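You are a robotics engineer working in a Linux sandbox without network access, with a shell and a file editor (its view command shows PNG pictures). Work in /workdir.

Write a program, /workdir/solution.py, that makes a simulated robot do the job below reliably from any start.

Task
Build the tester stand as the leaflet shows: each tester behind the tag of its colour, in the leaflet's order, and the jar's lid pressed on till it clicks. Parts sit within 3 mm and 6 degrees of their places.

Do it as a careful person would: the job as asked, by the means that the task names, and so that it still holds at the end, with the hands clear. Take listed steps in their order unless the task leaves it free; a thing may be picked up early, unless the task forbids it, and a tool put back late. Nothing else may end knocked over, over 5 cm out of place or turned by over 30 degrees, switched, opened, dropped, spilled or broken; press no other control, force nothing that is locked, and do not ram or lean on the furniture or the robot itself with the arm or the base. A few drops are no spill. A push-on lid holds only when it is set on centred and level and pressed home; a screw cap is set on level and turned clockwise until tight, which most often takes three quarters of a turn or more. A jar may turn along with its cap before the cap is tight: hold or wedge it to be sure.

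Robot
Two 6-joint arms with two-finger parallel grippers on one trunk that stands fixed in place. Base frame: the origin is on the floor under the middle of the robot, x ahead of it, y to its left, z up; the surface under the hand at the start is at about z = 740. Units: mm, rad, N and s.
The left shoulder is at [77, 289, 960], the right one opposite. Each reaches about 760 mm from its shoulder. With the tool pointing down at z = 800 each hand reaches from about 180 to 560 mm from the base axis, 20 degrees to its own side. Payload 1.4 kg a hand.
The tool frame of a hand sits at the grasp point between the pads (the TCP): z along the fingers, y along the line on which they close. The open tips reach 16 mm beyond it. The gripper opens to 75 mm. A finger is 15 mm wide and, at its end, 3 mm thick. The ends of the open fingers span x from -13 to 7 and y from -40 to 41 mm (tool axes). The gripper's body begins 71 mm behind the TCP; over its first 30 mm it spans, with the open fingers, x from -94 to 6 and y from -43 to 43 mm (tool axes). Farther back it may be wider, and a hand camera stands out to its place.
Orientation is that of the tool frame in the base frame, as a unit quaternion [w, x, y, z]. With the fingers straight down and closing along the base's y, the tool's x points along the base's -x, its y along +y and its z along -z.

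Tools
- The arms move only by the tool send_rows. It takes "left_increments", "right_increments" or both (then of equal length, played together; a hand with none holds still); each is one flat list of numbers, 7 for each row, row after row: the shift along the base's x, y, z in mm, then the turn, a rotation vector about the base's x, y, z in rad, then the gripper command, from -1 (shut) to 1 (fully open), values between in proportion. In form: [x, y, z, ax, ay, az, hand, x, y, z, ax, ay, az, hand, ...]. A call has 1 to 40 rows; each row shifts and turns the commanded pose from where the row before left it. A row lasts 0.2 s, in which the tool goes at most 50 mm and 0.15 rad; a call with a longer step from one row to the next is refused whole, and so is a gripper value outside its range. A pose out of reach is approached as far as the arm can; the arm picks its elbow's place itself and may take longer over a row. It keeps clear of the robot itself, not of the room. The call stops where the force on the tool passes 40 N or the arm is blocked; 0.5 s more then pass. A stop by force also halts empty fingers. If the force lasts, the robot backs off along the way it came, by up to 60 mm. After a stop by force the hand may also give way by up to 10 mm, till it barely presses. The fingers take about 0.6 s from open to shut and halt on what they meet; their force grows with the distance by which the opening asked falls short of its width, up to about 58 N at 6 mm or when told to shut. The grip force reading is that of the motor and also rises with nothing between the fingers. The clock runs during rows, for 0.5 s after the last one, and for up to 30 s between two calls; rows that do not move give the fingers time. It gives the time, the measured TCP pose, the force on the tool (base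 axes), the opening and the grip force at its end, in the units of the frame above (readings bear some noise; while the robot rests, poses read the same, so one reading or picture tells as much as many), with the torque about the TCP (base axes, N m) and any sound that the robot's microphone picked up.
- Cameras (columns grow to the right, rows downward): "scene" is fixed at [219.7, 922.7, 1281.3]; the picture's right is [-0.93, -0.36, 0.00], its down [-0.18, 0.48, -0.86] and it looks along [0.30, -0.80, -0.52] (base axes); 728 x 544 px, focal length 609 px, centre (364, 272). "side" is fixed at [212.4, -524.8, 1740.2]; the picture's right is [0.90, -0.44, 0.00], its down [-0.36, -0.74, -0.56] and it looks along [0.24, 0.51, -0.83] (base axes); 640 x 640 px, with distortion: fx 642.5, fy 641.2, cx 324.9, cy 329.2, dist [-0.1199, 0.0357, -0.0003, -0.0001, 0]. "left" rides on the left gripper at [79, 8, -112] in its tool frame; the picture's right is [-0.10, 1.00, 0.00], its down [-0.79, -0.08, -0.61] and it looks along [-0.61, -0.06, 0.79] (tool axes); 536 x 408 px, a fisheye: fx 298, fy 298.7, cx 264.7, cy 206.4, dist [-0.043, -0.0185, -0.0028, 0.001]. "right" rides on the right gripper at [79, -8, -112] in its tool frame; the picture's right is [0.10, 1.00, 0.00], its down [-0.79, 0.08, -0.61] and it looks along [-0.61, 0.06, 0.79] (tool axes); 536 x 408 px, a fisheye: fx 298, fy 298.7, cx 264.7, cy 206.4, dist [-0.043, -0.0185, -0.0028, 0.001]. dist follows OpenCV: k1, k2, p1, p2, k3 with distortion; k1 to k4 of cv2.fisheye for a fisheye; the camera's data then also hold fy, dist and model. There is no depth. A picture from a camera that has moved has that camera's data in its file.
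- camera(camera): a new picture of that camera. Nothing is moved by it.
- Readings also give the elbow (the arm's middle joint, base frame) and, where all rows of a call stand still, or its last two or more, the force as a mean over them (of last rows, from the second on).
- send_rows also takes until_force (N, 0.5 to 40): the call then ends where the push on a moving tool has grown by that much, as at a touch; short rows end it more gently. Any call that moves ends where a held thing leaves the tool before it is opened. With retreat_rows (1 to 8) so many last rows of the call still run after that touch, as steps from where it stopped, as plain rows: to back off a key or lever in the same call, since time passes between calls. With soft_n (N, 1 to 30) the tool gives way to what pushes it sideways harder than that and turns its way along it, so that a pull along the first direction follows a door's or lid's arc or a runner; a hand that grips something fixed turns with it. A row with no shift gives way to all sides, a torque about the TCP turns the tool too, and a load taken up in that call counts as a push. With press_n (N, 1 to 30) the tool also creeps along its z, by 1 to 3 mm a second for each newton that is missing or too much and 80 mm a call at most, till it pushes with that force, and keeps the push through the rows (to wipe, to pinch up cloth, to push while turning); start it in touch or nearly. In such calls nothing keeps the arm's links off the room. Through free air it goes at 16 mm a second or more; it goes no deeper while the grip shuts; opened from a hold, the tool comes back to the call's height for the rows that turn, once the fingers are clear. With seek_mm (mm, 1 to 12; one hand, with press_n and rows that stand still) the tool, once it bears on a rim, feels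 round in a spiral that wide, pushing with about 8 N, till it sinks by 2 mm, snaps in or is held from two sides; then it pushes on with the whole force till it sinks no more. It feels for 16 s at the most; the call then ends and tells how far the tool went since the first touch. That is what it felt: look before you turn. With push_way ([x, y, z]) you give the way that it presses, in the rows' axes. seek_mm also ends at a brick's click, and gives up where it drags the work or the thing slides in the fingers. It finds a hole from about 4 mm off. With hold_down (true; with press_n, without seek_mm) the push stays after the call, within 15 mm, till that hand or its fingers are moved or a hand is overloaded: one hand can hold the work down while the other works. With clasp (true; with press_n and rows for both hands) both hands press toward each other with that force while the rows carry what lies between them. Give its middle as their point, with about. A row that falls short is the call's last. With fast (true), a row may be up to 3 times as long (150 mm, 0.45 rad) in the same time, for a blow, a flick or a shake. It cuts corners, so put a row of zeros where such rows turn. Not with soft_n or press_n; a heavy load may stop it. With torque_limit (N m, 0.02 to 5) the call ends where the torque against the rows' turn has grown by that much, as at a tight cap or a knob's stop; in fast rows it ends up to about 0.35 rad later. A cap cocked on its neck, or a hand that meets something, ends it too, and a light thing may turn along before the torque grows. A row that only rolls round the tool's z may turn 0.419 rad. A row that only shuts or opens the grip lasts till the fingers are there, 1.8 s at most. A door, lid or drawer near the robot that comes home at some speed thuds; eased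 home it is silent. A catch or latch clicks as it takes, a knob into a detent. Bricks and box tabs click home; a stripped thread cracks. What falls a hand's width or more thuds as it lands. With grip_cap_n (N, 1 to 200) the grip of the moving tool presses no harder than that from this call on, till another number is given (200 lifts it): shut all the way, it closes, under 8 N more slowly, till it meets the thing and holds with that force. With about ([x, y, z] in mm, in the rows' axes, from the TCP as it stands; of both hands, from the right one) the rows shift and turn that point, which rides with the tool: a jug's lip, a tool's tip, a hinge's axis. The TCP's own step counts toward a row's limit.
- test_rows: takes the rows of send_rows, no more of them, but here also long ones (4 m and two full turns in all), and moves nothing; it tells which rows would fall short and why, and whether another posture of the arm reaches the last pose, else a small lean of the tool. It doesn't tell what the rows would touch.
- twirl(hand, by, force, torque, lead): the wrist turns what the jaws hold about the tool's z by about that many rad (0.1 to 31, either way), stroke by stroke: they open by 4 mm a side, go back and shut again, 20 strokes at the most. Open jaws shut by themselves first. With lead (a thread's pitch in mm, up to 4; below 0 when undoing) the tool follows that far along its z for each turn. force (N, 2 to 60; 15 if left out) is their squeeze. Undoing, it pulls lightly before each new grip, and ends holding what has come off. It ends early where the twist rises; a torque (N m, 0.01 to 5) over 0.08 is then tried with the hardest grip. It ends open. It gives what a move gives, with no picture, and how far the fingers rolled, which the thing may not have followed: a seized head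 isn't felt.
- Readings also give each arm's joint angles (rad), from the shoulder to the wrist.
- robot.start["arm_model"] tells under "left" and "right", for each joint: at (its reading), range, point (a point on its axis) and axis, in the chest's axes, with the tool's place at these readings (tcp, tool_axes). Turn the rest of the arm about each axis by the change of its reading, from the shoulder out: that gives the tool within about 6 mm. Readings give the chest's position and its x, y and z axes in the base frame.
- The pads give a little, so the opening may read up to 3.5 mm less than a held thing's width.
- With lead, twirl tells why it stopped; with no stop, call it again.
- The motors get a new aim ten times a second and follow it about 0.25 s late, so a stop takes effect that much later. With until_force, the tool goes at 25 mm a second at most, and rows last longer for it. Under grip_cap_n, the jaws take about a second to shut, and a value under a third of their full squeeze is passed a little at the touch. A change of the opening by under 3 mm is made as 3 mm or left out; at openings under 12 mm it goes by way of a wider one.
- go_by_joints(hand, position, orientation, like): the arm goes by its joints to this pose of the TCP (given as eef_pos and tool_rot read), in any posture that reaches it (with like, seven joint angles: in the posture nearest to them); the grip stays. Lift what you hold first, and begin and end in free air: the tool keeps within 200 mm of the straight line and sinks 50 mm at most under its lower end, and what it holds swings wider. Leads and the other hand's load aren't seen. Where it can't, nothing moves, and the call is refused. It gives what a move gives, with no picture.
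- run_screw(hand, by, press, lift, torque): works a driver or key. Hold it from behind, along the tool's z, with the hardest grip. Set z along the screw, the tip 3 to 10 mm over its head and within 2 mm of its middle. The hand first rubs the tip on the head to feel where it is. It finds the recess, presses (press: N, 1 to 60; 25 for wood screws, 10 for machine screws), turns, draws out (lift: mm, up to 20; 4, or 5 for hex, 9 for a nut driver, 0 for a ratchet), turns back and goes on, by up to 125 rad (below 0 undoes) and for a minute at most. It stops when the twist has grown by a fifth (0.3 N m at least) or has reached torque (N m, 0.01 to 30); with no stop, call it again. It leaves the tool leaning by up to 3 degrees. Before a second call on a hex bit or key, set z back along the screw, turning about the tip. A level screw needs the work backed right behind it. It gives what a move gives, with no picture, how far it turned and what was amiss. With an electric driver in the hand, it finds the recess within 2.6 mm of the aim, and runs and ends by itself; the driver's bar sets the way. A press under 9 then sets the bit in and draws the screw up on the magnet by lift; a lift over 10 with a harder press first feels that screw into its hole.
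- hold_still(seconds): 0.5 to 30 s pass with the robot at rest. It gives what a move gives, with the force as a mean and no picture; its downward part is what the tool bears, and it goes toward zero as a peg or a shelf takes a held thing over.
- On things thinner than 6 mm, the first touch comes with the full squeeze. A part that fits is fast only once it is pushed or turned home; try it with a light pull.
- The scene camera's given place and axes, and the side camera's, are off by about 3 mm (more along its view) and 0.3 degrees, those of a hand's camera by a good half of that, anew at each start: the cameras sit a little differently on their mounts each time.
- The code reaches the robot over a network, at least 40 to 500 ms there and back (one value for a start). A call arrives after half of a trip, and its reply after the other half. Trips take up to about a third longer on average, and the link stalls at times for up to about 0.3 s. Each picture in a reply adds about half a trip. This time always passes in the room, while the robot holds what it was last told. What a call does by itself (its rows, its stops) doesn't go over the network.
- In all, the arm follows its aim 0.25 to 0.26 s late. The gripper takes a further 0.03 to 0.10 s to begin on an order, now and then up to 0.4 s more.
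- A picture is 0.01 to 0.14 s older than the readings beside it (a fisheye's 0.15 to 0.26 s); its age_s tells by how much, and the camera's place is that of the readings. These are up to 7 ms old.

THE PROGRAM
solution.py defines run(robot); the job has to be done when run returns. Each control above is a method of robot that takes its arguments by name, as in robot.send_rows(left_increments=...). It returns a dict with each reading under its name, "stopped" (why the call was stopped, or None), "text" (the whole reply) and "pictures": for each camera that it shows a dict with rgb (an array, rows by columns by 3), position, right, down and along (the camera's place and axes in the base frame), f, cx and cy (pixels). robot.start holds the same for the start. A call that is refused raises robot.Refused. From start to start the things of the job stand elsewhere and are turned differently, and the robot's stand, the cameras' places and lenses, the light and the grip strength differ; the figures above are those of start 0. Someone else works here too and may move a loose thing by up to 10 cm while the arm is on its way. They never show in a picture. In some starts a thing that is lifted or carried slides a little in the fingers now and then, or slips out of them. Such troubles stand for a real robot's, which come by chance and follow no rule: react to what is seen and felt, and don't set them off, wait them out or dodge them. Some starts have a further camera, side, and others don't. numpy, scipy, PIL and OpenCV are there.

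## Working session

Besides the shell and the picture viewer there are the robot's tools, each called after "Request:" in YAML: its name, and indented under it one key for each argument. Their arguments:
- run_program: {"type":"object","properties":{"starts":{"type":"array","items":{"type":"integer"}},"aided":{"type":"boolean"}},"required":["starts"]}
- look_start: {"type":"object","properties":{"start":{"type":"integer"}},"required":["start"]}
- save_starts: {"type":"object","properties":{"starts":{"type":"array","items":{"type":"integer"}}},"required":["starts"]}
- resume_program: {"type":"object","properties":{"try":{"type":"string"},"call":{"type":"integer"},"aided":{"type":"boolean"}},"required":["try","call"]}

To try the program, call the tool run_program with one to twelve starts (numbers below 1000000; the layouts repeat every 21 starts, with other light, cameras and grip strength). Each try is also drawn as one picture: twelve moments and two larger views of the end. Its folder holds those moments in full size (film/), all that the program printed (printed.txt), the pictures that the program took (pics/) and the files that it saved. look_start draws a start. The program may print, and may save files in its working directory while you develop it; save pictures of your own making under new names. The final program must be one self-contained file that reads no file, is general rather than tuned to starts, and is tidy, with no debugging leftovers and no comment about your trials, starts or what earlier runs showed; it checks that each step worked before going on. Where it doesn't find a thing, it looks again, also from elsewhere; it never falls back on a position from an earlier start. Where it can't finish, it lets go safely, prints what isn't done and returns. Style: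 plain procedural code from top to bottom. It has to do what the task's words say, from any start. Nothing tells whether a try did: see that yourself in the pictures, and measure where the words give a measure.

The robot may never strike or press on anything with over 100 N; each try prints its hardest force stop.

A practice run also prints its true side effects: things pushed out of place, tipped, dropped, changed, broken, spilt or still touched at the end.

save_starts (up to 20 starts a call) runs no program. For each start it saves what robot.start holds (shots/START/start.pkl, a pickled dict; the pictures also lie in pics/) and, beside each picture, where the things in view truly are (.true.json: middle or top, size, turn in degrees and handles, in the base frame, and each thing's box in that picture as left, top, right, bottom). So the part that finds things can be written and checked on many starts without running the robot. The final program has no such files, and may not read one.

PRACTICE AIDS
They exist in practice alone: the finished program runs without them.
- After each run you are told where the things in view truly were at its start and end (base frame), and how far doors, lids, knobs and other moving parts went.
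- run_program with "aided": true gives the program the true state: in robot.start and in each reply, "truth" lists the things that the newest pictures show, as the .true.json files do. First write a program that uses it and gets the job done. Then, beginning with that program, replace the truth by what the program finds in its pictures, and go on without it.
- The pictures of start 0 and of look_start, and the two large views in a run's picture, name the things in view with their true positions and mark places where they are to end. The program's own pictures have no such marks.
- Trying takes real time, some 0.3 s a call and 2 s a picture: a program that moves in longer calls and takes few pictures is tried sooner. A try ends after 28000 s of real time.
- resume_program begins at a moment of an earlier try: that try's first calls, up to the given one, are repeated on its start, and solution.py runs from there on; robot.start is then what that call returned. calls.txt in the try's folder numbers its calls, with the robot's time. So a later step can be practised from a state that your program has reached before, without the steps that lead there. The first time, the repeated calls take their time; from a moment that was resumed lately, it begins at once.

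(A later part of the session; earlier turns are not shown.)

```bash
cd /workdir; cat src/p4_arm.py
```

```text
# --------------------------------------------------------------- clearance
# For this the arm is a cloud of balls: rows of x, y, z and radius.

def finger_balls():
    balls = []
    for z in (13.5, 9, 4, -2, -9, -17, -27, -38, -50):
        inner, outer, back = (np.interp(z, FINGER[:, 0], FINGER[:, k]) for k in (1, 2, 3))
        r = (outer - inner) / 2
        count = 2 + int((6.5 - back - 2 * r) / max(5, 1.5 * r))
        balls += [(x, inner + r, z, r) for x in np.linspace(back + r, 6.5 - r, count)]
    return np.array(balls + [(x, 14, -62, 11) for x in range(-84, 0, 16)])


FINGER_BALLS = finger_balls()
BODY_BALLS = np.array([(x, y, -78, 16) for x in (-79, -55, -32, -9) for y in (-29, -10, 10, 29)]
                      + [(-45, 0, z, 40) for z in (-112, -140, -170)])
CAMERA_BALLS = np.array([(x, 8, -135 + x / 7, 7) for x in range(0, 75, 12)] + [(87, 8, -119, 17)])
FURNITURE = [(shape([box((-300, 184), span(500), (849, 922), 'dark'),
                     box((-300, 110), span(500), (700, 855), 'dark'),
                     *(cylinder(77, y, (900, 1060), 55, 'dark') for y in span(289))]), np.eye(4)),
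             (shape([box((0, 200), span(330), (0, 330), 'paper')]), shift(720, 120, TABLE) @ turn(y=28))]
WHOLE_TABLE = shape([box((300, 900), span(700), (TABLE, 915), 'table')]), np.eye(4)
SURROUNDINGS = shape([box(span(140), span(140), (-300, 0), 'table')])


def held(hand):
    return next((name for name in things() if NODES[name]['parent'] == hand), None)


def hand_balls(hand, T, opening, load=None):
    finger, mirror = FINGER_BALLS + [0, opening / 2, 0, 0], np.array([1, -1, 1, 1])
    balls = [finger, finger * mirror, BODY_BALLS, CAMERA_BALLS * (1 if hand == 'left' else mirror)]
    if load:
        balls.append(np.insert(apply(NODES[load]['T'], NODES[load]['shape']['skin']), 3, 1.0, axis=1))
    balls = np.vstack(balls)
    return np.c_[apply(T, balls[:, :3]), balls[:, 3]]


def arm_balls(hand, q, opening=None, load=True):
    T, _, points = chain(hand, q)
    links = np.vstack([np.linspace(points[1], points[2], 6)[4], np.linspace(points[2], points[3], 7), points[4]])
    return np.vstack([hand_balls(hand, T, opening or ARM[hand]['opening'], load and held(hand)),
                      np.insert(links, 3, 46.0, axis=1)])


def outline(name):
    return apply(where(name), NODES[name]['shape']['skin'])


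def on_table(*but):
    return [(NODES[name]['shape'], where(name)) for name in things()
            if name not in but and lineage(name)[-1] not in HANDS]


def unknown():
    """The spaces in which lost things may be."""
    return [WHOLE_TABLE if name in ('plinth', *STOCK) else
            (SURROUNDINGS, shift(*where(name)[:2, 3], outline(name)[:, 2].max()))
            for name, node in NODES.items() if node['lost'] and (node['seen'] or name in ('plinth', *STOCK))]


def obstacles(*but):
    return FURNITURE + on_table(*but) + unknown()


def gap(balls, items, most=50.0):
    """The least room between the balls and the items or the table."""
    centres, radii = balls[:, :3], balls[:, 3]
    least = min(most, (centres[:, 2] - radii).min() - TABLE)
    for form, W in items:
        local = (centres - W[:3, 3]) @ W[:3, :3]
        near = norm(local - np.clip(local, form['low'], form['high'])) - radii < least
        for solid in form['solids'] if near.any() else []:
            least = min(least, (distance(solid, local[near]) - radii[near]).min())
    return least


def ball_gap(a, b):
    squares = (a[:, :3] ** 2).sum(1)[:, None] + (b[:, :3] ** 2).sum(1) - 2 * a[:, :3] @ b[:, :3].T
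    return (np.sqrt(np.maximum(squares, 0)) - a[:, 3:] - b[:, 3]).min()


def other(hand):
    return HANDS[1 - HANDS.index(hand)]


def room_along(hand, path):
    items, rest = obstacles(), arm_balls(other(hand), joints(other(hand)))
    clouds = [arm_balls(hand, q) for q in path]
    return np.array([min(gap(balls, items, 30), ball_gap(balls, rest) - 15) for balls in clouds])


# ------------------------------------------------------------------ motion

STIFFNESS = np.array([80, 80, 80, 10, 10, 10]) * 1000.0
WEIGHT = dict(side=0.9, step=0.9, board=0.6, tester=0.5, cup=0.8, jar=0.6)


class Trouble(Exception):
    """A step that did not work."""


def take_readings(reply):
    ROBOT['reply'] = reply
    if any(sound in str(reply.get('heard')) for sound in ('snap', 'click')):
        ROBOT['clicked'] = True
    for hand, arm in ARM.items():
        w, *v = reply[hand + '_tool_rot']
        arm['pose'] = pose(reply[hand + '_eef_pos'], rot(2 * np.arctan2(norm(v), w) * unit(v)))
        angles = np.array(reply[hand + '_joint angles'])[JOINTS]
        arm['read'] = solve(hand, offset(hand) @ arm['pose'], angles, arm['stops'])[0]
        arm['opening'] = reply[hand + '_opening']


def connect(robot):
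    """Sets up the arms and the cameras from the first readings."""
    start = robot.start
    ROBOT.update(link=robot, fixed=[camera for camera in start['pictures'] if camera not in HANDS])
    chest = pose(start['chest position'], np.array(start['chest axes']).T)
    for hand in HANDS:
        model = start['arm_model'][hand]
        u, _, v = np.linalg.svd(np.array(model['tool_axes']).T)
        ARM[hand] = dict(
            chest=chest, tool=pose(model['tcp'], u @ v), base=apply(chest, model['point'][0]),
            axis=unit(np.array(model['axis'])[JOINTS]), point=np.array(model['point'])[JOINTS],
            at=np.array(model['at'])[JOINTS], range=np.array(model['range'])[JOINTS].T,
            sag=np.zeros(6), lag=np.array([4.5, 15.5, 6, 7, 9, 6]) / 1000, grip=1.0)
        ARM[hand]['stops'] = ARM[hand]['range'] + [[-0.2], [0.2]]
        put('mount ' + hand, None, chest, spread(12, 12, 12, 0.01, 0.01, 0.01))
        put(hand, None, np.zeros(6), np.diag(np.radians([1.2, 0.7, 0.7, 3, 3, 3]) ** 2))
    take_readings(start)
    for hand, arm in ARM.items():
        arm.update(command=arm['pose'], looked=arm['read'])
        constrain((twist(shift(*-arm['pose'][:3, 3])) @ leverage(hand))[:3], np.zeros(3), [6, 6, 6])
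    for camera, pic in start['pictures'].items():
        if camera in HANDS:
            ARM[camera]['bracket'] = inv(ARM[camera]['pose']) @ camera_pose(pic)
            put('camera ' + camera, camera, ARM[camera]['bracket'], spread(2, 2, 2, 0.25, 0.25, 0.25))
            fit(dict(pic, node='camera ' + camera), [camera + ' +', camera + ' -'])
        else:
            put('camera ' + camera, None, camera_pose(pic), spread(3, 3, 5, 0.35, 0.35, 0.35))


def check_hold(hand):
    """Notes when what the hand held has slipped out."""
    arm, name = ARM[hand], held(hand)
    if name and arm['opening'] < 0.8 * arm['hold'] - 0.5:
        hang(name, None)
        NODES[name]['lost'] = True
        raise Trouble(f'the {name} slipped out of the fingers')


def last_aim(reply, aims):
    """The pose that a hand is left commanded to after rows that led through these aims."""
    short = re.search(r'row (\d+): .*?short by ([\d.]+) mm and ([\d.]+) rad', reply['text'])
    if not short:
        return aims[-1]
    end, before = aims[int(short[1])], aims[int(short[1]) - 1]
    missed = float(short[2]) + 3 * np.degrees(float(short[3]))
    return blend(end, before, min(1, missed / (np.dot(apart(end, before), (1, 3)) + 1e-6)))


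def send(hand, commands, grips=None, **options):
    """Plays joint commands, one to a row. Returns whether all of them ran."""
    arm, rows, aims = ARM[hand], [], [ARM[hand]['command']]
    low, high = arm['range'] + [[0.02, 0.02, 0.4, 0.02, 0.02, 0.02], [-0.02] * 6]
    for q, grip in zip(commands, grips or itertools.repeat(arm['grip'])):
        A, B = aims[-1], inv(offset(hand)) @ chain(hand, np.clip(q, low, high))[0]
        step = np.r_[B[:3, 3] - A[:3, 3], rotvec(B[:3, :3] @ A[:3, :3].T)]
        count = 1 + int(max(norm(step[:3]) / 49, norm(step[3:]) / 0.148))
        rows += [[*(step / count).tolist(), float(grip)]] * count
        aims += [blend(A, B, (k + 1) / count) for k in range(count)]
    arm['aim'] = commands[-1]
    for first in range(0, len(rows), 40):
        reply = ROBOT['link'].send_rows(**{hand + '_increments': sum(rows[first:first + 40], [])}, **options)
        take_readings(reply)
        arm['command'] = arm['pose'] if reply['stopped'] else last_aim(reply, aims[first:first + 41])
        arm['grip'] = rows[first:first + 40][-1][-1]
        check_hold(hand)
        if reply['stopped'] or 'short' in reply['text']:
            return False
    return True


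def spring(hand, q, force, point=None):
    """The command's offset that makes the tool push with a force at a point."""
    return jacobian(hand, q, point)[1][:3].T @ force / STIFFNESS


def bearing_load(hand, q):
    name = held(hand)
    if not name:
        return 0.0
    middle = apply(chain(hand, q)[0] @ NODES[name]['T'], middle_of(name))
    return spring(hand, q, WEIGHT.get(name.split()[0], 0.0) * UP, middle)


def drive(hand, path, offsets=None):
    """Follows true joint angles. In free air (no offsets) it learns the joints' lag."""
    arm, commands = ARM[hand], []
    way, mark = np.zeros(6), joints(hand)
    for k, q in enumerate(path):
        moves = abs(q - mark) > 0.0012
        way, mark = np.where(moves, np.sign(q - mark), way), np.where(moves, q, mark)
        commands.append(q - NODES[hand]['T'] + arm['sag'] + arm['lag'] * way + bearing_load(hand, q)
                        + (0 if offsets is None else offsets[k]))
    done = send(hand, commands)
    if done and offsets is None:
        short = np.clip(path[-1] - joints(hand), -0.02, 0.02) * abs(way)
        arm['sag'] = np.clip(arm['sag'] + 0.3 * short, -0.03, 0.03)
        arm['lag'] = np.clip(arm['lag'] + 0.06 * short * way, 0.002, 0.03)
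    return done


def eased(count):
    return (1 - np.cos(np.pi * np.arange(1, count + 1) / count)) / 2


def joint_path(hand, poses):
    path = [joints(hand)]
    for T in poses:
        path.append(solve(hand, T, path[-1])[0])
    return path[1:]


def glide(hand, goal, step=12.0):
    """Moves the tool along a straight line."""
    start = where(hand)
    mm, degrees = apart(start, goal)
    count = 1 + int(max(mm / step, degrees / 4))
    return drive(hand, joint_path(hand, [blend(start, goal, f) for f in eased(count)]))


def settle(hand, goal, within=1.0, tries=3):
    """Closes in on a goal and returns whether it came near. A hand that is held up learns nothing."""
    arm, goal = ARM[hand], nearest(hand, goal)
    learned = dict(sag=arm['sag'], lag=arm['lag'])
    for _ in range(tries):
        mm, degrees = apart(where(hand), goal)
        if mm < within and degrees < 0.7 * within:
            break
        glide(hand, goal)
    near = apart(where(hand), goal)[0] < within + 4.5
    if not near:
        arm.update(learned)
    return near


def joint_leg(hand, a, b, speed=1.0):
    ends = [chain(hand, a + f * (b - a))[0] for f in (0, 0.5, 1)]
    mm, degrees = np.add(apart(*ends[:2]), apart(*ends[1:]))
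    return [a + f * (b - a) for f in eased(2 + int(max(mm / 28, degrees / 5) / speed))]


def raised(hand, q, height, draw):
    """The posture q lifted to a height, and drawn in by draw or as far as that needs."""
    T = chain(hand, q)[0]
    inward = unit((ARM[hand]['base'] - T[:3, 3]) * [1, 1, 0])
    for back in draw + np.array([0, 20, 50, 100]):
        lifted, miss = solve(hand, pose(max(0, height - T[2, 3]) * UP + back * inward) @ T, q)
        if miss < 1 and slack(hand, lifted) > 0:
            break
    return lifted


def route(hand, goal):
    """The best way to a pose over whatever is between, and the room (mm) that it has to spare."""
    start, (end, miss) = joints(hand), solve(hand, goal)
    if miss > 45:
        return -100.0, []
    ends = np.array([where(hand)[:3, 3], goal[:3, 3]])
    routes = []
    for rise, draw in itertools.product((0, 40, 80, 130, 180, 240, 300), (0, 120, -80)):
        stops = [start, *(raised(hand, q, ends[:, 2].min() + rise, draw) for q in (start, end)), end]
        legs = [(a, b) for a, b in zip(stops, stops[1:]) if abs(a - b).max() > 0.003] or [(start, end)]
        path = [start] + [q for a, b in legs for q in joint_leg(hand, a, b)]
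        room, at = room_along(hand, path), np.array([chain(hand, q)[0][:3, 3] for q in path])
        needed = np.minimum(28, (room[[0, -1]] - 4 + 0.15 * norm(at[:, None] - ends)).min(1))
        routes.append(((room - needed).min(), path[1:]))
        if routes[-1][0] >= 0:
            break
    return max(routes, key=lambda option: option[0])


def travel(hand, goal):
    spare, path = route(hand, goal)
    if spare < 0:log('tight route',hand,round(spare,1))
    if spare < -16:
        raise Trouble(f'the {hand} hand has no free way')
    if not drive(hand, path) and apart(where(hand), goal)[0] > 40:
        raise Trouble(f'the {hand} hand was stopped on its way')


def set_fingers(hand, opening, **options):
    """Takes the strain off the arm, then moves the fingers."""
    arm = ARM[hand]
    rest = arm['read'] + arm['sag']
    grip = min(1.0, opening / 37.5 - 1)
    send(hand, [rest] * 3, [arm['grip'], grip, grip], **options)
```

```bash
cd /workdir; cat src/p6_plan.py
```

```text
# ------------------------------------------------------- places and grasps

SLOT_FLOOR, WELL_FLOOR, TAG_FLOOR, TESTER_FLOOR = 8.0, 11.0, 7.0, 4.0


def build_order():
    """The leaflet's steps: the part, the hand, what it goes into and its place there."""
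    jobs = [('side 1', 'left', 'plinth', shift(95, 28, SLOT_FLOOR)),
            ('side 2', 'left', 'plinth', shift(-95, 28, SLOT_FLOOR)),
            ('step 1', 'left', 'plinth', shift(0, -7, SLOT_FLOOR + 42)),
            ('step 2', 'left', 'plinth', shift(0, 43, SLOT_FLOOR + 76)),
            ('board', 'left', 'plinth', shift(0, 78, SLOT_FLOOR + 127))]
    for kind, y, z in (('tag', -16.2, TAG_FLOOR), ('tester', 7, TESTER_FLOOR)):
        jobs += [(f'{kind} {colour}', 'right', f'step {2 - k // 3}', shift(58 * (k % 3 - 1), y, z))
                 for k, colour in enumerate(COLOURS)]
    return jobs + [('cup', 'left', 'plinth', shift(-84, -65, WELL_FLOOR)),
                   ('jar', 'right', 'plinth', shift(84, -65, WELL_FLOOR)),
                   ('lid', 'right', 'jar', shift(z=36))]


BASES = {name: base for name, _, base, _ in build_order()}
PLACES = {name: place for name, _, _, place in build_order()}
FRAME = ('side 1', 'side 2', 'step 1', 'step 2', 'board')
WIDTH = dict(side=20, step=48, board=4, tag=36, tester=18, cup=40, jar=40, lid=42)
PICK_ROOM, PLACE_ROOM = 15, 9


# How each kind of part enters its seat: the corner that leads, the tilt about
# x and y that puts it lowest, how far from the rim it is aimed, the depth.
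ENTRY = dict(
    side=((4, 60), (-3, 6), (-3, -3.5), 20 - SLOT_FLOOR),
    step=((95, 0), (0, 3), (0, -1), 14),
    board=((0, -2), (8, 0), (0, 3.5), 28),
    tag=((18, 1.5), (-12, 5), (-3.5, -3.5), 16 - TAG_FLOOR),
    tester=((0, -12.4), (10, 0), (0, 4.5), 16 - TESTER_FLOOR),
    cup=((20, 0), (0, 6), (-5, 0), 20 - WELL_FLOOR),
    jar=((0, 20), (-6, 0), (0, -5), 20 - WELL_FLOOR),
    lid=((0, 20), (-6, 0), (0, 4), 6))


def frame_lean():
    """By how much (rad) the sides lean along the plinth."""
    return np.mean([rotvec(NODES[name]['T'][:3, :3])[1] for name in FRAME[:2]])


def sway(name):
    """How far (mm) a part of the frame moves along the plinth as the sides lean by one rad."""
    return PLACES[name][2, 3] - SLOT_FLOOR if name in FRAME else 0.0


def frame_play(name):
    return 0.08 * sway(name)


def seat_of(name):
    """Where a part goes, with the things that carry it as they stand."""
    return where(BASES[name]) @ shift(x=sway(name) and sway(name) * frame_lean()) @ PLACES[name]


def entry_pose(name, height, tilted=1.0, inside=1.0):
    """The part on its way in, with its leading corner at a height over the seat's floor."""
    corner, tilt, inset, _ = ENTRY[kind_of(name)]
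    return (seat_of(name) @ shift(*np.add(corner, np.multiply(inset, inside)), height)
            @ turn(*np.multiply(tilt, tilted)) @ shift(*np.negative(corner)))


def ideal_seat(name):
    return where(name) if name == 'plinth' else ideal_seat(BASES[name]) @ PLACES[name]


def grasps(kind):
    """Tool poses in a part's frame, each with a cost."""
    if kind == 'side':
        return [(shift(0, 50, z) @ pointing(heading, tilt), abs(z - 108) / 10 + abs(tilt - 30) / 10)
                for heading in (0, 180) for z in (108, 122, 136) for tilt in range(20, 71, 10)]
    if kind == 'step':
        return [(turn(z=heading) @ shift(x, 0, 19) @ pointing(0, tilt), abs(x) / 10 + abs(tilt - 15) / 10)
                for heading in (0, 180) for x in (-20, 0) for tilt in (-10, 0, 15, 25, 35)]
    if kind == 'board':
        return [(turn(z=heading) @ shift(x, 0, 48) @ pointing(0, tilt), abs(x) / 15 + abs(tilt - 10) / 10)
                for heading in (0, 180) for x in (0, 20, 40, 60) for tilt in (0, 4, 8, 13, 20)]
    if kind == 'tag':
        return [(shift(z=28) @ pointing(heading, tilt), abs(tilt - 20) / 10)
                for heading in (90, -90) for tilt in (0, 10, 20, 30, 40, 50)]
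    height, best = dict(tester=(71, 25), cup=(48, 20), jar=(31, 15), lid=(18.5, 0))[kind]
    return [(shift(x=-2 - tilt / 10 if kind == 'lid' else -3, z=min(height, 76 - tilt / 6)) @ pointing(0, tilt),
             abs(tilt - best) / 10) for tilt in range(0, 61, 10)]


# Where a part that lies flat is pinched: across and up in its face, the way
# across which the fingers close (0 is up) and the width. HALF is half its thickness.
PINCHES = dict(
    side=[(50, 100, 90, 20), (50, 125, 90, 20), (-35, 28, 0, 56)],
    board=[(x, 30, 0, 60) for x in (-60, 0, 60)],
    tag=[(0, 21, 90, 36), (0, 9, 90, 36), (-8, 15, 0, 30), (8, 15, 0, 30)],
    tester=[(0, 61, 90, 18), (0, 36, 90, 25)], cup=[(0, 38, 90, 38)], jar=[(0, 24, 90, 40)])
HALF = dict(side=4, board=2, tag=1.4, tester=12.4, cup=19, jar=20)
# Where a plate is held by its faces: across and up, and how the fingers are turned from pointing to its foot.
EDGES = dict(
    side=[(-46, 20, -90), (-46, 14, -135), (-20, 14, 180), (20, 14, 180), (46, 14, 135), (46, 30, 90), (46, 60, 90)],
    board=[(side * u, v, side * angle) for side in (-1, 1)
           for u, v, angle in ((98, 35, 90), (96, 48, 45), (96, 20, 135), (50, 12, 180), (0, 12, 180), (70, 48, 0))],
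    tag=[(side * u, v, side * angle) for side in (-1, 1)
         for u, v, angle in ((0, -5, 180), (8, -3, 135), (20, -3, 135), (22, 6, 90), (22, 24, 90), (8, 35, 0))])


def floor_grasps(name):
    """Grasps, with their widths, on a part that lies flat. The tips end just over the floor.

    A round part is held so that it can be stood up.
    """
    kind, found = kind_of(name), []
    tilts = (-35, -25, 35, 45) if kind in ROUND else (-20, 0, 20, 35, 45)
    for (u, v, way, width), face, flip, tilt in itertools.product(PINCHES.get(kind, []), (90, -90), (0, 180), tilts):
        back = 15.5 + (6 * abs(np.sin(np.radians(tilt))) + 2.5 - HALF[kind]) / np.cos(np.radians(tilt))
        T = breadth(name) @ shift(u, 0, v) @ turn(x=face) @ pointing(way + flip, tilt) @ shift(z=-max(back, 2))
        if kind in PLATES or gap(hand_balls('left', shift(z=TABLE) @ T, width), []) > 5:
            found.append((T, width))
    return found


def face_grasps(name):
    return [(breadth(name) @ shift(u, 0, v) @ turn(y=angle) @ pointing(flip, 0), 2 * HALF[kind_of(name)])
            for u, v, angle in EDGES.get(kind_of(name), []) for flip in (0, 180)]


def backed_off(T, mm):
    """A tool pose drawn back, half along the fingers and half upward, but not across them."""
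    return T @ shift(*mm * unit((UP - T[:3, 2]) @ T[:3, :3] * (1, 0, 1)))


def merit(hand, T, opening, items):
    """How comfortably the hand reaches a pose: below zero, it does not."""
    heading = np.degrees(np.arctan2(-T[0, 1], T[1, 1]))
    off = abs(wrap(heading - bearing(hand, T[:3, 3])))
    if off > 125 or T[2, 2] > 0.3:
        return -100.0
    q, miss = solve(hand, T)
    if miss > 22:
        return -30 - miss
    (back, back_miss), (lifted, lift_miss) = solve(hand, backed_off(T, 30), q), solve(hand, shift(z=25) @ T, q)
    free = min(slack(hand, posture) for posture in (q, back, lifted))
    balls = np.vstack([arm_balls(hand, posture, opening, False) for posture in (q, back)])
    tips = (balls[:, :3] - T[:3, 3]) @ T[:3, 2] > -5
    room = min(gap(balls[~tips], items, 14) - 3, 3 * gap(balls[tips], items, 4))
    strain = 0.7 * miss + 0.1 * (back_miss + lift_miss) + 8 * max(0, 0.9 - back[2], 0.9 - q[2]) + off / 100
    return min(room, 60 * free, 10) + 2 * min(room, 0) - strain


def best_turn(hand, name, poses, grasp, opening):
    """The merit of holding a part at some poses with a grasp, and the turn that a round one gets for it."""
    kind, items, best = kind_of(name), obstacles(name), (-1000.0, 0.0)
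    ahead = bearing(hand, poses[0][:3, 3]) - yaw_of(poses[0] @ grasp @ turn(y=180))
    for spin in ahead + np.arange(-120, 121, 12) if kind in ROUND and poses[0][2, 2] > 0.7 else [0.0]:
        worst = 100.0
        for W in poses:
            if worst > best[0]:
                worst = min(worst, merit(hand, W @ turn(z=spin) @ grasp, opening, items))
        best = max(best, (worst, spin))
    return best


def picking(hand, name, W, grasp, width):
    return best_turn(hand, name, [W], grasp, width + PICK_ROOM)


def placing(hand, name, grasp):
    poses = [seat_of(name), entry_pose(name, min(12, ENTRY[kind_of(name)][3]))]
    return best_turn(hand, name, poses, grasp, WIDTH[kind_of(name)] + PLACE_ROOM)


def onward_grasps(hand, name):
    """The grasps that suit a part's place, best first."""
    options = [(placing(hand, name, grasp)[0] - cost, grasp) for grasp, cost in grasps(kind_of(name))]
    return [(grasp, WIDTH[kind_of(name)]) for _, grasp in sorted(options, key=lambda option: -option[0])[:3]]


def choose_grasp(hand, name, daring):
    """A grasp with which a part can be both picked and placed, and its merit; daring shuffles the choice."""
    options = []
    for grasp, cost in grasps(kind_of(name)):
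        at_pick, spin = picking(hand, name, where(name), grasp, WIDTH[kind_of(name)])
        at_place = placing(hand, name, grasp)[0] if at_pick > -30 else -50
        score = min(at_pick, at_place) + 0.2 * max(at_pick, at_place) - cost + daring * RNG.normal()
        options.append((score, turn(z=spin) @ grasp, min(at_pick, at_place)))
    return max(options, key=lambda option: option[0])[1:]


def choose_rescue(name, daring):
    """The hand, grasp and width that are best for just lifting a part from where it lies."""
    kind, options = kind_of(name), []
    holds = [(grasp, WIDTH[kind], cost) for grasp, cost in grasps(kind)]
    if where(name)[2, 2] < 0.9:
        holds += [(grasp, width, 0) for grasp, width in floor_grasps(name) + face_grasps(name)]
    for hand, (grasp, width, cost) in itertools.product(HANDS, holds):
        ease, spin = picking(hand, name, where(name), grasp, width)
        upright = -(where(name) @ grasp)[2, 2]
        options.append((ease - cost + 3 * upright + daring * RNG.normal(), ease, hand, turn(z=spin) @ grasp, width))
    _, ease, *choice = max(options, key=lambda option: option[0])
    log('rescue', round(ease, 1))
    if ease < -30:
        raise Trouble(f'the {name} lies out of reach')
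    return choice


def room_map(name, height):
    """A map of how far (mm) the table is clear, up to its edge, of all that is higher than a height."""
    free = np.zeros((640, 500), np.uint8)
    free[10:-10, 60:358] = relief(name)[10:-10, 60:358] < height + 1.5
    return 2 * (cv2.distanceTransform(free, cv2.DIST_L2, 5) - cv2.distanceTransform(1 - free, cv2.DIST_L2, 5))


def free_places(hand, name):
    """Poses on the table or a tray that are clear of all else, the handiest for a hand first."""
    field, heights = room_map(name, TABLE + TRAY_FLOOR), relief(name)
    yaws, places = (0,) if kind_of(name) in ROUND else range(-180, 180, 15), []
    for angle, r, yaw in itertools.product(range(-75, 76, 5), range(240, 481, 20), yaws):
        W = shift(*ARM[hand]['base'][:2]) @ turn(z=angle) @ shift(x=r) @ turn(z=yaw)
        points = apply(W, NODES[name]['shape']['skin'])
        room = min(map_values(field, points).min(), points[:, 0].min() - 200, 45)
        if room > 12:
            W[2, 3] = map_values(heights, W[:2, 3])
            places.append((room - abs(r - 380) / 10 - norm(W[:2, 3] - where(name)[:2, 3]) / 30, W))
    return [W for _, W in sorted(places, key=lambda place: -place[0])]


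def choose_place(holder, hand, name):
    """Where a held part can be stood so that a hand can take it on to its place."""
    onward, best = onward_grasps(hand, name), (-20.0, None)
    for W in free_places(hand, name)[:40 if kind_of(name) in ROUND else 600]:
        ease = picking(holder, name, W, inv(NODES[name]['T']), ARM[holder]['hold'])[0]
        if ease > best[0]:
            ease = min(ease, max(picking(hand, name, W, *hold)[0] for hold in onward))
            best = max(best, (ease, W), key=lambda option: option[0])
        if best[0] > 4:
            break
    if best[1] is None:
        raise Trouble(f'there is no room to set the {name} down')
    return best[1]


def hands_apart(holds):
    """The room (mm) between the hands at their holds on a part."""
    return ball_gap(*(hand_balls(hand, grasp, width + PICK_ROOM) for hand, (grasp, width) in holds.items()))


def meeting_merit(name, W, holds):
    """How well both hands, the giver first, reach their holds on a part at a pose in the air."""
    items, clouds = obstacles(), []
    worst = gap(np.insert(apply(W, NODES[name]['shape']['skin']), 3, 1.0, axis=1), items) - 35
    for hand, (grasp, width) in holds.items():
        T, opening = W @ grasp, width + PICK_ROOM
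        worst = min(worst, merit(hand, T, opening, items + [(NODES[name]['shape'], W)] * len(clouds)))
        if worst < -10:
            return worst
        clouds.append([arm_balls(hand, solve(hand, backed_off(T, mm))[0], opening, False) for mm in (0, 20, 55)])
        worst = min(worst, gap(clouds[-1][0], items) - 30)
    return min(worst, *(2 * ball_gap(a, b) - 8 for a, b in itertools.product(*clouds)))


def meeting(name, giver, given, taken):
    """The merit of the best pose in the air for passing a part from one hold to another, and that pose."""
    holds, handy = {giver: given, other(giver): taken}, 0
    if hands_apart(holds) < 4:
        return -100.0, None
    turns = Rotation.random(3000, random_state=RNG).as_matrix()
    for hand, (grasp, _) in holds.items():
        inward = -1 if hand == 'left' else 1
        handy += turns @ grasp[:3, 2] @ (0.4, 0.6 * inward, -0.7) + turns @ grasp[:3, 1] @ (-0.2 * inward, 0.25, 0)
    poses = [pose(RNG.uniform((310, -120, 900), (430, 160, 1060)), R) @ shift(*-taken[0][:3, 3])
             for R in turns[np.argsort(-handy)[:30]]]
    return max(((meeting_merit(name, W, holds), W) for W in poses), key=lambda option: option[0])


def next_hand_over(hand, name):
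    """The pose and the hold for passing a plate on, so that it ends in a hand with a grasp for its place."""
    giver, onward, options = NODES[name]['parent'], onward_grasps(hand, name), []
    for hold in face_grasps(name) if giver == hand else onward:
        ease, W = meeting(name, giver, (inv(NODES[name]['T']), ARM[giver]['hold']), hold)
        if giver == hand and ease > -6:
            ease = min(ease, meeting(name, other(hand), hold, onward[0])[0])
        options.append((ease, W, hold))
    ease, W, hold = max(options, key=lambda option: option[0])
    log('meeting', [round(option[0]) for option in options])
    if ease < -6:
        raise Trouble(f'the hands cannot pass the {name} between them')
    return W, *hold
```

```bash
cd /workdir; cat src/p7_hand.py src/p9_job.py
```

```text
# ---------------------------------------------------------------- handling

def park(hand):
    side = 1 if hand == 'left' else -1
    goal = shift(330, 420 * side, 1000) @ pointing(0, 0)
    if apart(where(hand), goal)[0] > 60:
        travel(hand, goal)


def view_merit(hand, T, points, busy, slant):
    """How well a hand at T sees points past the balls of the busy arm; slant is the cost of a flat view."""
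    q, miss = solve(hand, T)
    if miss > 1 or slack(hand, q) < 0.1:
        return -10.0
    balls, C = arm_balls(hand, q), T @ NODES['camera ' + hand]['T']
    room = min(gap(balls, obstacles(), 40), ball_gap(balls, busy) - 25)
    rays, ranges, centres = unit(points - C[:3, 3]), norm(points - C[:3, 3]), busy[:, :3] - C[:3, 3]
    along = rays @ centres.T
    hidden = ((norm(centres) ** 2 - along ** 2 < busy[:, 3] ** 2) & (along < ranges[:, None] - 10)).any(1)
    fingers = [(SHAPES['finger +'], T @ shift(y=37)), (SHAPES['finger -'], T @ shift(y=-37)), (SHAPES['palm'], T)]
    hidden |= cast(FURNITURE + on_table() + fingers, C[:3, 3], rays)[0] < ranges - 10
    hidden |= (abs(rays @ C[:3, 0]) > 0.68) | (abs(rays @ C[:3, 1]) > 0.58)
    return 1 - hidden.mean() - ranges.mean() / 700 - slant * (1 + rays[:, 2].mean()) + min(room - 35, 0) / 15


def watch(hand, points, busy_poses=(), stay=0.12, slant=0.0):
    """Puts a free hand where its camera sees points, clear of the other hand's poses.

    Stay is the worth of not moving; below zero, it asks for a view from another side.
    """
    worker, middle = other(hand), points.mean(0)
    sight = unit(middle - where('camera ' + hand)[:3, 3])
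    postures = [solve(worker, T)[0] for T in busy_poses] or [joints(worker)]
    busy = np.vstack([arm_balls(worker, q, load=False) for q in postures])
    options = [(view_merit(hand, where(hand), points, busy, slant) + stay, None)]
    for off, tilt, far in itertools.product(range(-60, 61, 20), (0, 15, 30, 45), (220, 280, 350, 430)):
        T = pointing(bearing(hand, middle) + off, tilt)
        T[:3, 3] = middle - apply(T, NODES['camera ' + hand]['T'][:3, 3] + far * unit([-0.27, 0, 1]))
        change = min(0.5, norm(sight - T[:3, :3] @ unit([-0.27, 0, 1])))
        options.append((view_merit(hand, T, points, busy, slant) + change * (stay < 0), T))
    for score, T in sorted(options, key=lambda option: -option[0])[:8]:
        spare, path = (0, []) if T is None else route(hand, T)
        log('watch', hand, round(score, 2), None if T is None else six(T), round(spare))
        if spare > -6:
            if path:
                drive(hand, path)
            break
    if ARM[hand]['opening'] < 70:
        set_fingers(hand, 75)


def grip(hand, name, grasp, opening, width, hover=18):
    """Closes the fingers gently on a thing; grasp is the tool's pose in the thing's frame."""
    travel(hand, backed_off(where(name) @ grasp, hover + 25))
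    if turn_if_reversed(expect(hand, name), name):
        raise Trouble(f'the {name} lies the other way round')
    if abs(ARM[hand]['opening'] - opening) > 2:
        set_fingers(hand, opening)
    glide(hand, backed_off(where(name) @ grasp, hover))
    expect(hand, name)
    settle(hand, backed_off(where(name) @ grasp, hover))
    glide(hand, where(name) @ grasp, 6)
    if name != 'plinth':
        before=inv(where(name) @ grasp) @ where(hand)
        look(hand, name, SHIFTS[:2])
        log('relook', six(before)[:3], six(inv(where(name) @ grasp) @ where(hand))[:3])
    if settle(hand, where(name) @ grasp, 3.5, 2):
        rows = [joints(hand)] * 4
        if kind_of(name) in PLATES and lineage(name)[-1] not in HANDS and width > 10 and where(name)[2, 2] < 0.5:
            drive(hand, rows, [spring(hand, rows[0], -force * UP) for force in (1, 2, 2.5, 2.5)])
            send(hand, [ARM[hand]['aim']] * 2, [-1, -1], grip_cap_n=14)
        else:
            set_fingers(hand, 0, grip_cap_n=14)
    log('shut', six(inv(where(name) @ grasp) @ where(hand)), ARM[hand]['opening'])
    ARM[hand]['hold'] = ARM[hand]['opening']
    if not max(1.0, width - 4) < ARM[hand]['hold'] < width + 2:
        let_go(hand, opening)
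        loosen(name, freedom(name, 4))
        raise Trouble(f'the fingers missed the {name}')


def squeeze(hand):
    set_fingers(hand, 0, grip_cap_n=200)


def let_go(hand, opening):
    set_fingers(hand, opening)
    glide(hand, backed_off(where(hand), 50), 8)


def squared(name, grasp):
    """Notes that the fingers have centred and squared a part."""
    A = twist(grasp)
    loosen(name, A @ spread(0.5, 1, 0.5, 3, 1, 2) @ A.T)
    H, E = np.zeros((3, len(BELIEF['cov']))), NODES[name]['T'] @ grasp
    H[:, NODES[name]['states']] = twist(inv(grasp))[[1, 3, 5]]
    constrain(H, -np.r_[E[1, 3], rotvec(E[:3, :3])[[0, 2]]], [0.4, 0.012, 0.03])


HOVER = dict(side=30, step=22, board=30, tag=22, tester=28, cup=35, jar=30, lid=18)


def pick(hand, name, grasp, width):
    kind = kind_of(name)
    log('PICK', hand, name, grasp[:3, 3], np.degrees(np.arccos(-grasp[2, 2])).round(), width)
    askew = solve(hand, shift(z=10) @ where(name) @ grasp)[1] > 5
    grip(hand, name, grasp, width + PICK_ROOM, width, HOVER[kind])
    hang(name, hand)
    if not askew:
        squeeze(hand)
    glide(hand, shift(z=ENTRY[kind][3] + 14) @ where(hand), 5)
    if askew:
        squeeze(hand)
    squared(name, grasp)


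def set_down(holder, hand, name):
    """Stands a held part on the table or a tray, where a hand can take it on."""
    W = choose_place(holder, hand, name)
    log('SET DOWN', holder, six(W))
    ROBOT['spin'] = picking(holder, name, W, inv(NODES[name]['T']), ARM[holder]['hold'])[1]
    travel(holder, tool_for(name, shift(z=35) @ W))
    look(holder, name, SHIFTS)
    glide(holder, tool_for(name, shift(z=5) @ W), 6)
    settle(holder, tool_for(name, shift(z=5) @ W), 2, 2)
    play(holder, name, [(5, W, -1.5 * UP, (0, 0, 0)), (2, W, -1.5 * UP, (0, 0, 0))])
    set_fingers(holder, 0)
    floor = next((tray for tray in STOCK if W[2, 3] > TABLE and over(tray, W[None, :2, 3])[0]), None)
    W = shift(*where(name)[:2, 3], W[2, 3]) @ turn(z=yaw_of(where(name)))
    put(name, floor, inv(where(floor)) @ W, on_surface(3, 2))
    let_go(holder, ARM[holder]['hold'] + PLACE_ROOM + 2)


def hand_over(name, W, grasp, width):
    """Passes a part to the other hand, which takes it at the pose W with a grasp."""
    giver = NODES[name]['parent']
    taker = other(giver)
    log('HAND OVER', giver, six(W), six(grasp))
    park(taker)
    travel(giver, W @ inv(NODES[name]['T']))
    look(giver, name, SHIFTS)
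    grip(taker, name, grasp, width + PICK_ROOM, width)
    hang(name, taker)
    squeeze(taker)
    let_go(giver, ARM[giver]['hold'] + PICK_ROOM)
    squared(name, grasp)
    look(giver, name, SHIFTS)


def regrip(hand, name):
    """Changes the hold on a part for one that suits its place. A plate can't stand, so it goes from hand to hand."""
    if kind_of(name) in PLATES:
        for _ in range(2 if held(hand) else 1):
            hand_over(name, *next_hand_over(hand, name))
    else:
        set_down(NODES[name]['parent'], hand, name)
        park(other(hand))
        pick(hand, name, choose_grasp(hand, name, 0)[0], WIDTH[kind_of(name)])


def well_held(hand, name):
    """Whether a hand holds a part by a grasp that was meant for its place, and still reaches that place."""
    return held(hand) and not ROBOT['makeshift'] and placing(hand, name, inv(NODES[name]['T']))[0] > -20


def take(hand, name, daring):
    """Gets a part into a hand. One that lies awkwardly is lifted in whatever way works, and gripped anew."""
    if NODES[name]['parent'] not in HANDS:
        grasp, ease = choose_grasp(hand, name, daring)
        log('ease', round(ease, 1))
        ROBOT['makeshift'] = ease < (-30 if kind_of(name) in PLATES and where(name)[2, 2] > 0.9 else -8)
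        helper, grasp, width = choose_rescue(name, daring) if ROBOT['makeshift'] else (hand, grasp, WIDTH[kind_of(name)])
        if ROBOT['makeshift']:
            park(other(helper))
        pick(helper, name, grasp, width)
    if not well_held(hand, name):
        regrip(hand, name)
        ROBOT['makeshift'] = False


def unsteady_frame(degrees):
    """The sides have play in their slots, and the whole frame can lean with them."""
    mode = np.zeros(len(BELIEF['cov']))
    for name in FRAME:
        if NODES[name]['parent'] == 'plinth':
            mode[NODES[name]['states']] = sway(name), 0, 0, 0, kind_of(name) == 'side', 0
            loosen(name, spread(0.1, 0.05, 0.02, 0.02, 0.2 * (kind_of(name) == 'side'), 0.02))
    BELIEF['cov'] += np.outer(mode, mode) * np.radians(degrees) ** 2


def note_seated(name):
    """Puts a part in its seat, with the play that it has there."""
    wobble = dict(tag=2.0, tester=1.5, cup=1.0, jar=1.0).get(kind_of(name), 0.2)
    put(name, BASES[name], inv(where(BASES[name])) @ seat_of(name),
        spread(0.4, 0.3, 0.1, wobble, 0.3 + wobble / 2, 0.3), True)


def tool_for(name, W):
    return W @ turn(z=ROBOT['spin']) @ inv(NODES[name]['T'])


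def play(hand, name, keys):
    """Leads a held part through keys: rows, pose, force and the point it acts at (seat's axes)."""
    seat, poses, forces, points = seat_of(name), [], [], []
    last = (where(name) @ turn(z=-ROBOT['spin']), np.zeros(3), np.array(keys[0][3], float))
    for rows, W, force, point in keys:
        for f in np.arange(1, rows + 1) / rows:
            poses.append(blend(last[0], W, f))
            forces.append(seat[:3, :3] @ (last[1] + f * (force - last[1])))
            points.append(apply(poses[-1], last[2] + f * (point - last[2])))
        last = W, np.array(force, float), np.array(point, float)
    path = joint_path(hand, [tool_for(name, W) for W in poses])
    return drive(hand, path, [spring(hand, *row) for row in zip(path, forces, points)])


def seat_error(name):
    return inv(seat_of(name)) @ where(name) @ turn(z=-ROBOT['spin'])


def proud(name):
    """How far (mm) the highest part of a thing's foot is above its seat."""
    form = NODES[name]['shape']
    foot = form['skin'][form['skin'][:, 2] < form['low'][2] + 0.1]
    return apply(seat_error(name), foot)[:, 2].max() - form['low'][2]


def circling(name, push):
    """Keys that work a part home: it is rocked, and drawn round in circles as wide as the frame's play."""
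    form, keys = NODES[name]['shape'], []
    play_x, rock = frame_play(name) + 2 * (name in FRAME[2:]), np.minimum(3, 90 / form['high'][1::-1])
    for a in np.radians(np.arange(180, 720, 90)):
        W = seat_of(name) @ shift(x=play_x * np.cos(a)) @ turn(*rock * (np.sin(a), np.cos(a)))
        keys.append((3 + int(play_x / 4), W, (2.5 * np.cos(a), 2 * np.sin(a), -push), (0, 0, 0)))
    return keys


def watch_grip(camera, name):
    """Looks at a held part. If it has slid far, the way to its place has to be planned anew."""
    before, pic = NODES[name]['T'], look(camera, name, SHIFTS)
    log('inhand', six(inv(before) @ NODES[name]['T']))
    if apart(before, NODES[name]['T'])[1] > 7:
        raise Trouble(f'the {name} has slid in the fingers')
    return pic


def aim(hand, name):
    """Brings a held part just over its seat, by the pictures of both hands; returns whether it got there.

    A step comes in from the front, as there is no room behind it.
    """
    depth, standoff = ENTRY[kind_of(name)][3], 16 * (kind_of(name) == 'step')
    above = tool_for(name, entry_pose(name, depth + 31) @ shift(y=-standoff))
    travel(hand, above if solve(hand, above)[1] < 1 else shift(z=-13) @ above)
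    loosen(name, spread(0.5, 0.5, 0.5, 0.5, 0.5, 0.5))
    watch_grip(hand, name)
    if name in FRAME:
        watch_grip(other(hand), name)
    glide(hand, tool_for(name, entry_pose(name, depth + 6) @ shift(y=-0.4 * standoff)), 6)
    pics = [watch_grip(hand, name), look(other(hand), name)]
    if all('plinth' in pic['astray'] for pic in pics):
        NODES['plinth']['lost'] = True
        raise Trouble('the stand is not where it was')
    near = settle(hand, tool_for(name, entry_pose(name, depth + 5)), 0.8)
    log('aimed', six(inv(entry_pose(name, depth + 5)) @ where(name) @ turn(z=-ROBOT['spin'])))
    return near


def press_lid(hand):
    """Presses the lid on, harder each time, and returns whether it has clicked."""
    for force in (10, 18, 26, 33):
        if ROBOT['clicked']:
            break
        level = seat_of('lid') @ shift(z=seat_error('lid')[2, 3]), -force * UP, (0, 0, 0)
        play(hand, 'lid', [(6, *level), (4, *level)])
        log('press', force, six(seat_error('lid')), ROBOT['reply'][hand + '_contact_force'])
    return ROBOT['clicked']


def feel_in(hand, name):
    """Sets the leading corner down, draws it against the rim, then rights the part and presses it."""
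    corner, _, inset, depth = ENTRY[kind_of(name)]
    lead, bias = np.r_[corner, 0], -2.0 * np.r_[np.sign(inset), 0]
    home = seat_of(name), -3 * UP, (0, 0, 0)
    rim = depth - 10 * (name == 'board')
    keys = [(4, entry_pose(name, depth - 2), (0, 0, 0), lead), (2, entry_pose(name, rim - 2), -2.0 * UP, lead)]
    if kind_of(name) == 'tag':
        give = pose(where('plinth')[:3, 0] * frame_play(BASES[name]))
        keys += [(4, entry_pose(name, rim - 3, 1, (1, 0)), (0, 2, -2), lead),
                 (3, entry_pose(name, rim - 4, (0.4, 1), (1, 0)), (0, 1, -2), lead),
                 (6, give @ entry_pose(name, rim - 4, (0.3, 1), 0), (3.5, 0.5, -1.5), lead),
                 (5, give @ entry_pose(name, depth / 3, 0, 0), (2, 0, -2.5), 0.5 * lead)]
    else:
        keys += [(5, entry_pose(name, rim - 3, 1, 0), bias - 2.0 * UP, lead),
                 (6, entry_pose(name, depth / 3, 0, 0), 0.5 * bias - 2.5 * UP, 0.5 * lead)]
    play(hand, name, keys + [(3, *home)])
    log('pressed', six(seat_error(name)), proud(name).round(1))
    if name == 'lid':
        return press_lid(hand)
    for push in (3, 6, 9):
        astray = kind_of(name) == 'tag' and abs(seat_error(name)[1, 3]) > 4
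        if astray or proud(name) < (1 if push == 3 else 2.2) or (push > 3 and proud(name) > rim - 2):
            break
        play(hand, name, [(1, *home), *circling(name, push), (3, *home)])
        log('wiggled', six(seat_error(name)), proud(name).round(1))
    off = abs(seat_error(name)[:2, 3]) - (10 + frame_play(name), 6 if kind_of(name) in ('tag', 'board') else 14)
    return -5 < proud(name) < 3.5 and off.max() < 0


def insert(hand, name):
    depth, skin_points = ENTRY[kind_of(name)][3], NODES[name]['shape']['skin']
    ROBOT['spin'] = placing(hand, name, inv(NODES[name]['T']))[1]
    hover, ROBOT['clicked'] = entry_pose(name, depth + 6), False
    watch(other(hand), apply(hover, skin_points[skin_points[:, 2] < 20]),
          [tool_for(name, shift(z=z) @ hover) for z in (-depth, 40)])
    for _ in range(3):
        near = aim(hand, name)
        checkpoint(name + ' aim')
        if near and feel_in(hand, name):
            play(hand, name, [(4, ideal_seat(name) @ shift(z=seat_error(name)[2, 3]), -0.5 * UP, (0, 0, 0))])
            return
        set_fingers(hand, 0)
        glide(hand, shift(z=max(10, depth + 10 - seat_error(name)[2, 3])) @ where(hand), 5)
        unsteady_frame(2)
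    raise Trouble(f'the {name} does not go in')


def sits(hand, name):
    """Whether the pictures show a part in its seat. A doubt has to hold from a second place."""
    for again in (False, True):
        if again:
            watch(hand, apply(seat_of(name), NODES[name]['shape']['skin']), stay=-1, slant=0.5)
        note_seated(name)
        unsteady_frame(2)
        shares = look(other(hand), name)['share'][name], look(hand, name, SHIFTS)['share'][name]
        log('DONE', name, six(seat_error(name)), 'lean', np.degrees(frame_lean()).round(1), true_error(name))
        if max(shares) > 0.58 and norm(seat_error(name)[:2, 3]) < 3 and proud(name) < 2.8:
            return True
    NODES[name]['lost'] = max(shares) <= 0.58
    return False


def release(hand, name):
    set_fingers(hand, 0)
    log('relaxed', six(seat_error(name)))
    note_seated(name)
    let_go(hand, WIDTH[kind_of(name)] + PLACE_ROOM)
    if not sits(hand, name):
        raise Trouble(f'the {name} does not sit in its place')


# ----------------------------------------------------------------- the job

def build(hand, name):
    """Puts one part in its place, starting again from wherever a trouble leaves it."""
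    for attempt in range(10):
        find_lost(BASES[name], name)
        try:
            take(hand, name, min(attempt, 3))
            insert(hand, name)
            release(hand, name)
            return
        except Trouble as why:
            log('TROUBLE', why)
            last = why
    raise last


def survey():
    for name in [name for name, node in NODES.items() if node['lost']]:
        find(name)


def inspect():
    """Looks over the finished stand, and puts right the loose parts that have left their places."""
    points = apply(where('plinth'), list(itertools.product((-84, 0, 84), (-40, 45), (40, 100))))
    for hand in HANDS:
        watch(hand, points, stay=0)
    unsteady_frame(2)
    pics = [look(hand) for hand in HANDS]
    for name, hand, _, _ in build_order():
        if kind_of(name) in ('tag', 'tester', 'cup'):
            seen = max(fit(pic, [name]) for pic in pics)
            log('inspect', name, round(seen, 2))
            if seen < 0.5 and not sits(hand, name):
                build(hand, name)


def withdraw():
    """Sets down whatever is still held and takes the hands clear."""
    for hand in HANDS:
        try:
            if held(hand):
                set_down(hand, hand, held(hand))
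            park(hand)
        except Trouble as why:
            print(f'The {hand} hand could not be taken clear: {why}.')


def run(robot):
    connect(robot)
    declare_things()
    left_to_do = ['plinth', *BASES, 'last check']
    try:
        survey()
        bring_plinth()
        left_to_do.remove('plinth')
        for name, hand, _, _ in build_order():
            build(hand, name)
            left_to_do.remove(name)
        inspect()
        print('The tester stand is built.')
    except (Trouble, robot.Refused) as why:
        print(f'Stopped, as {why}. Not done: {", ".join(left_to_do)}.')
    withdraw()
```

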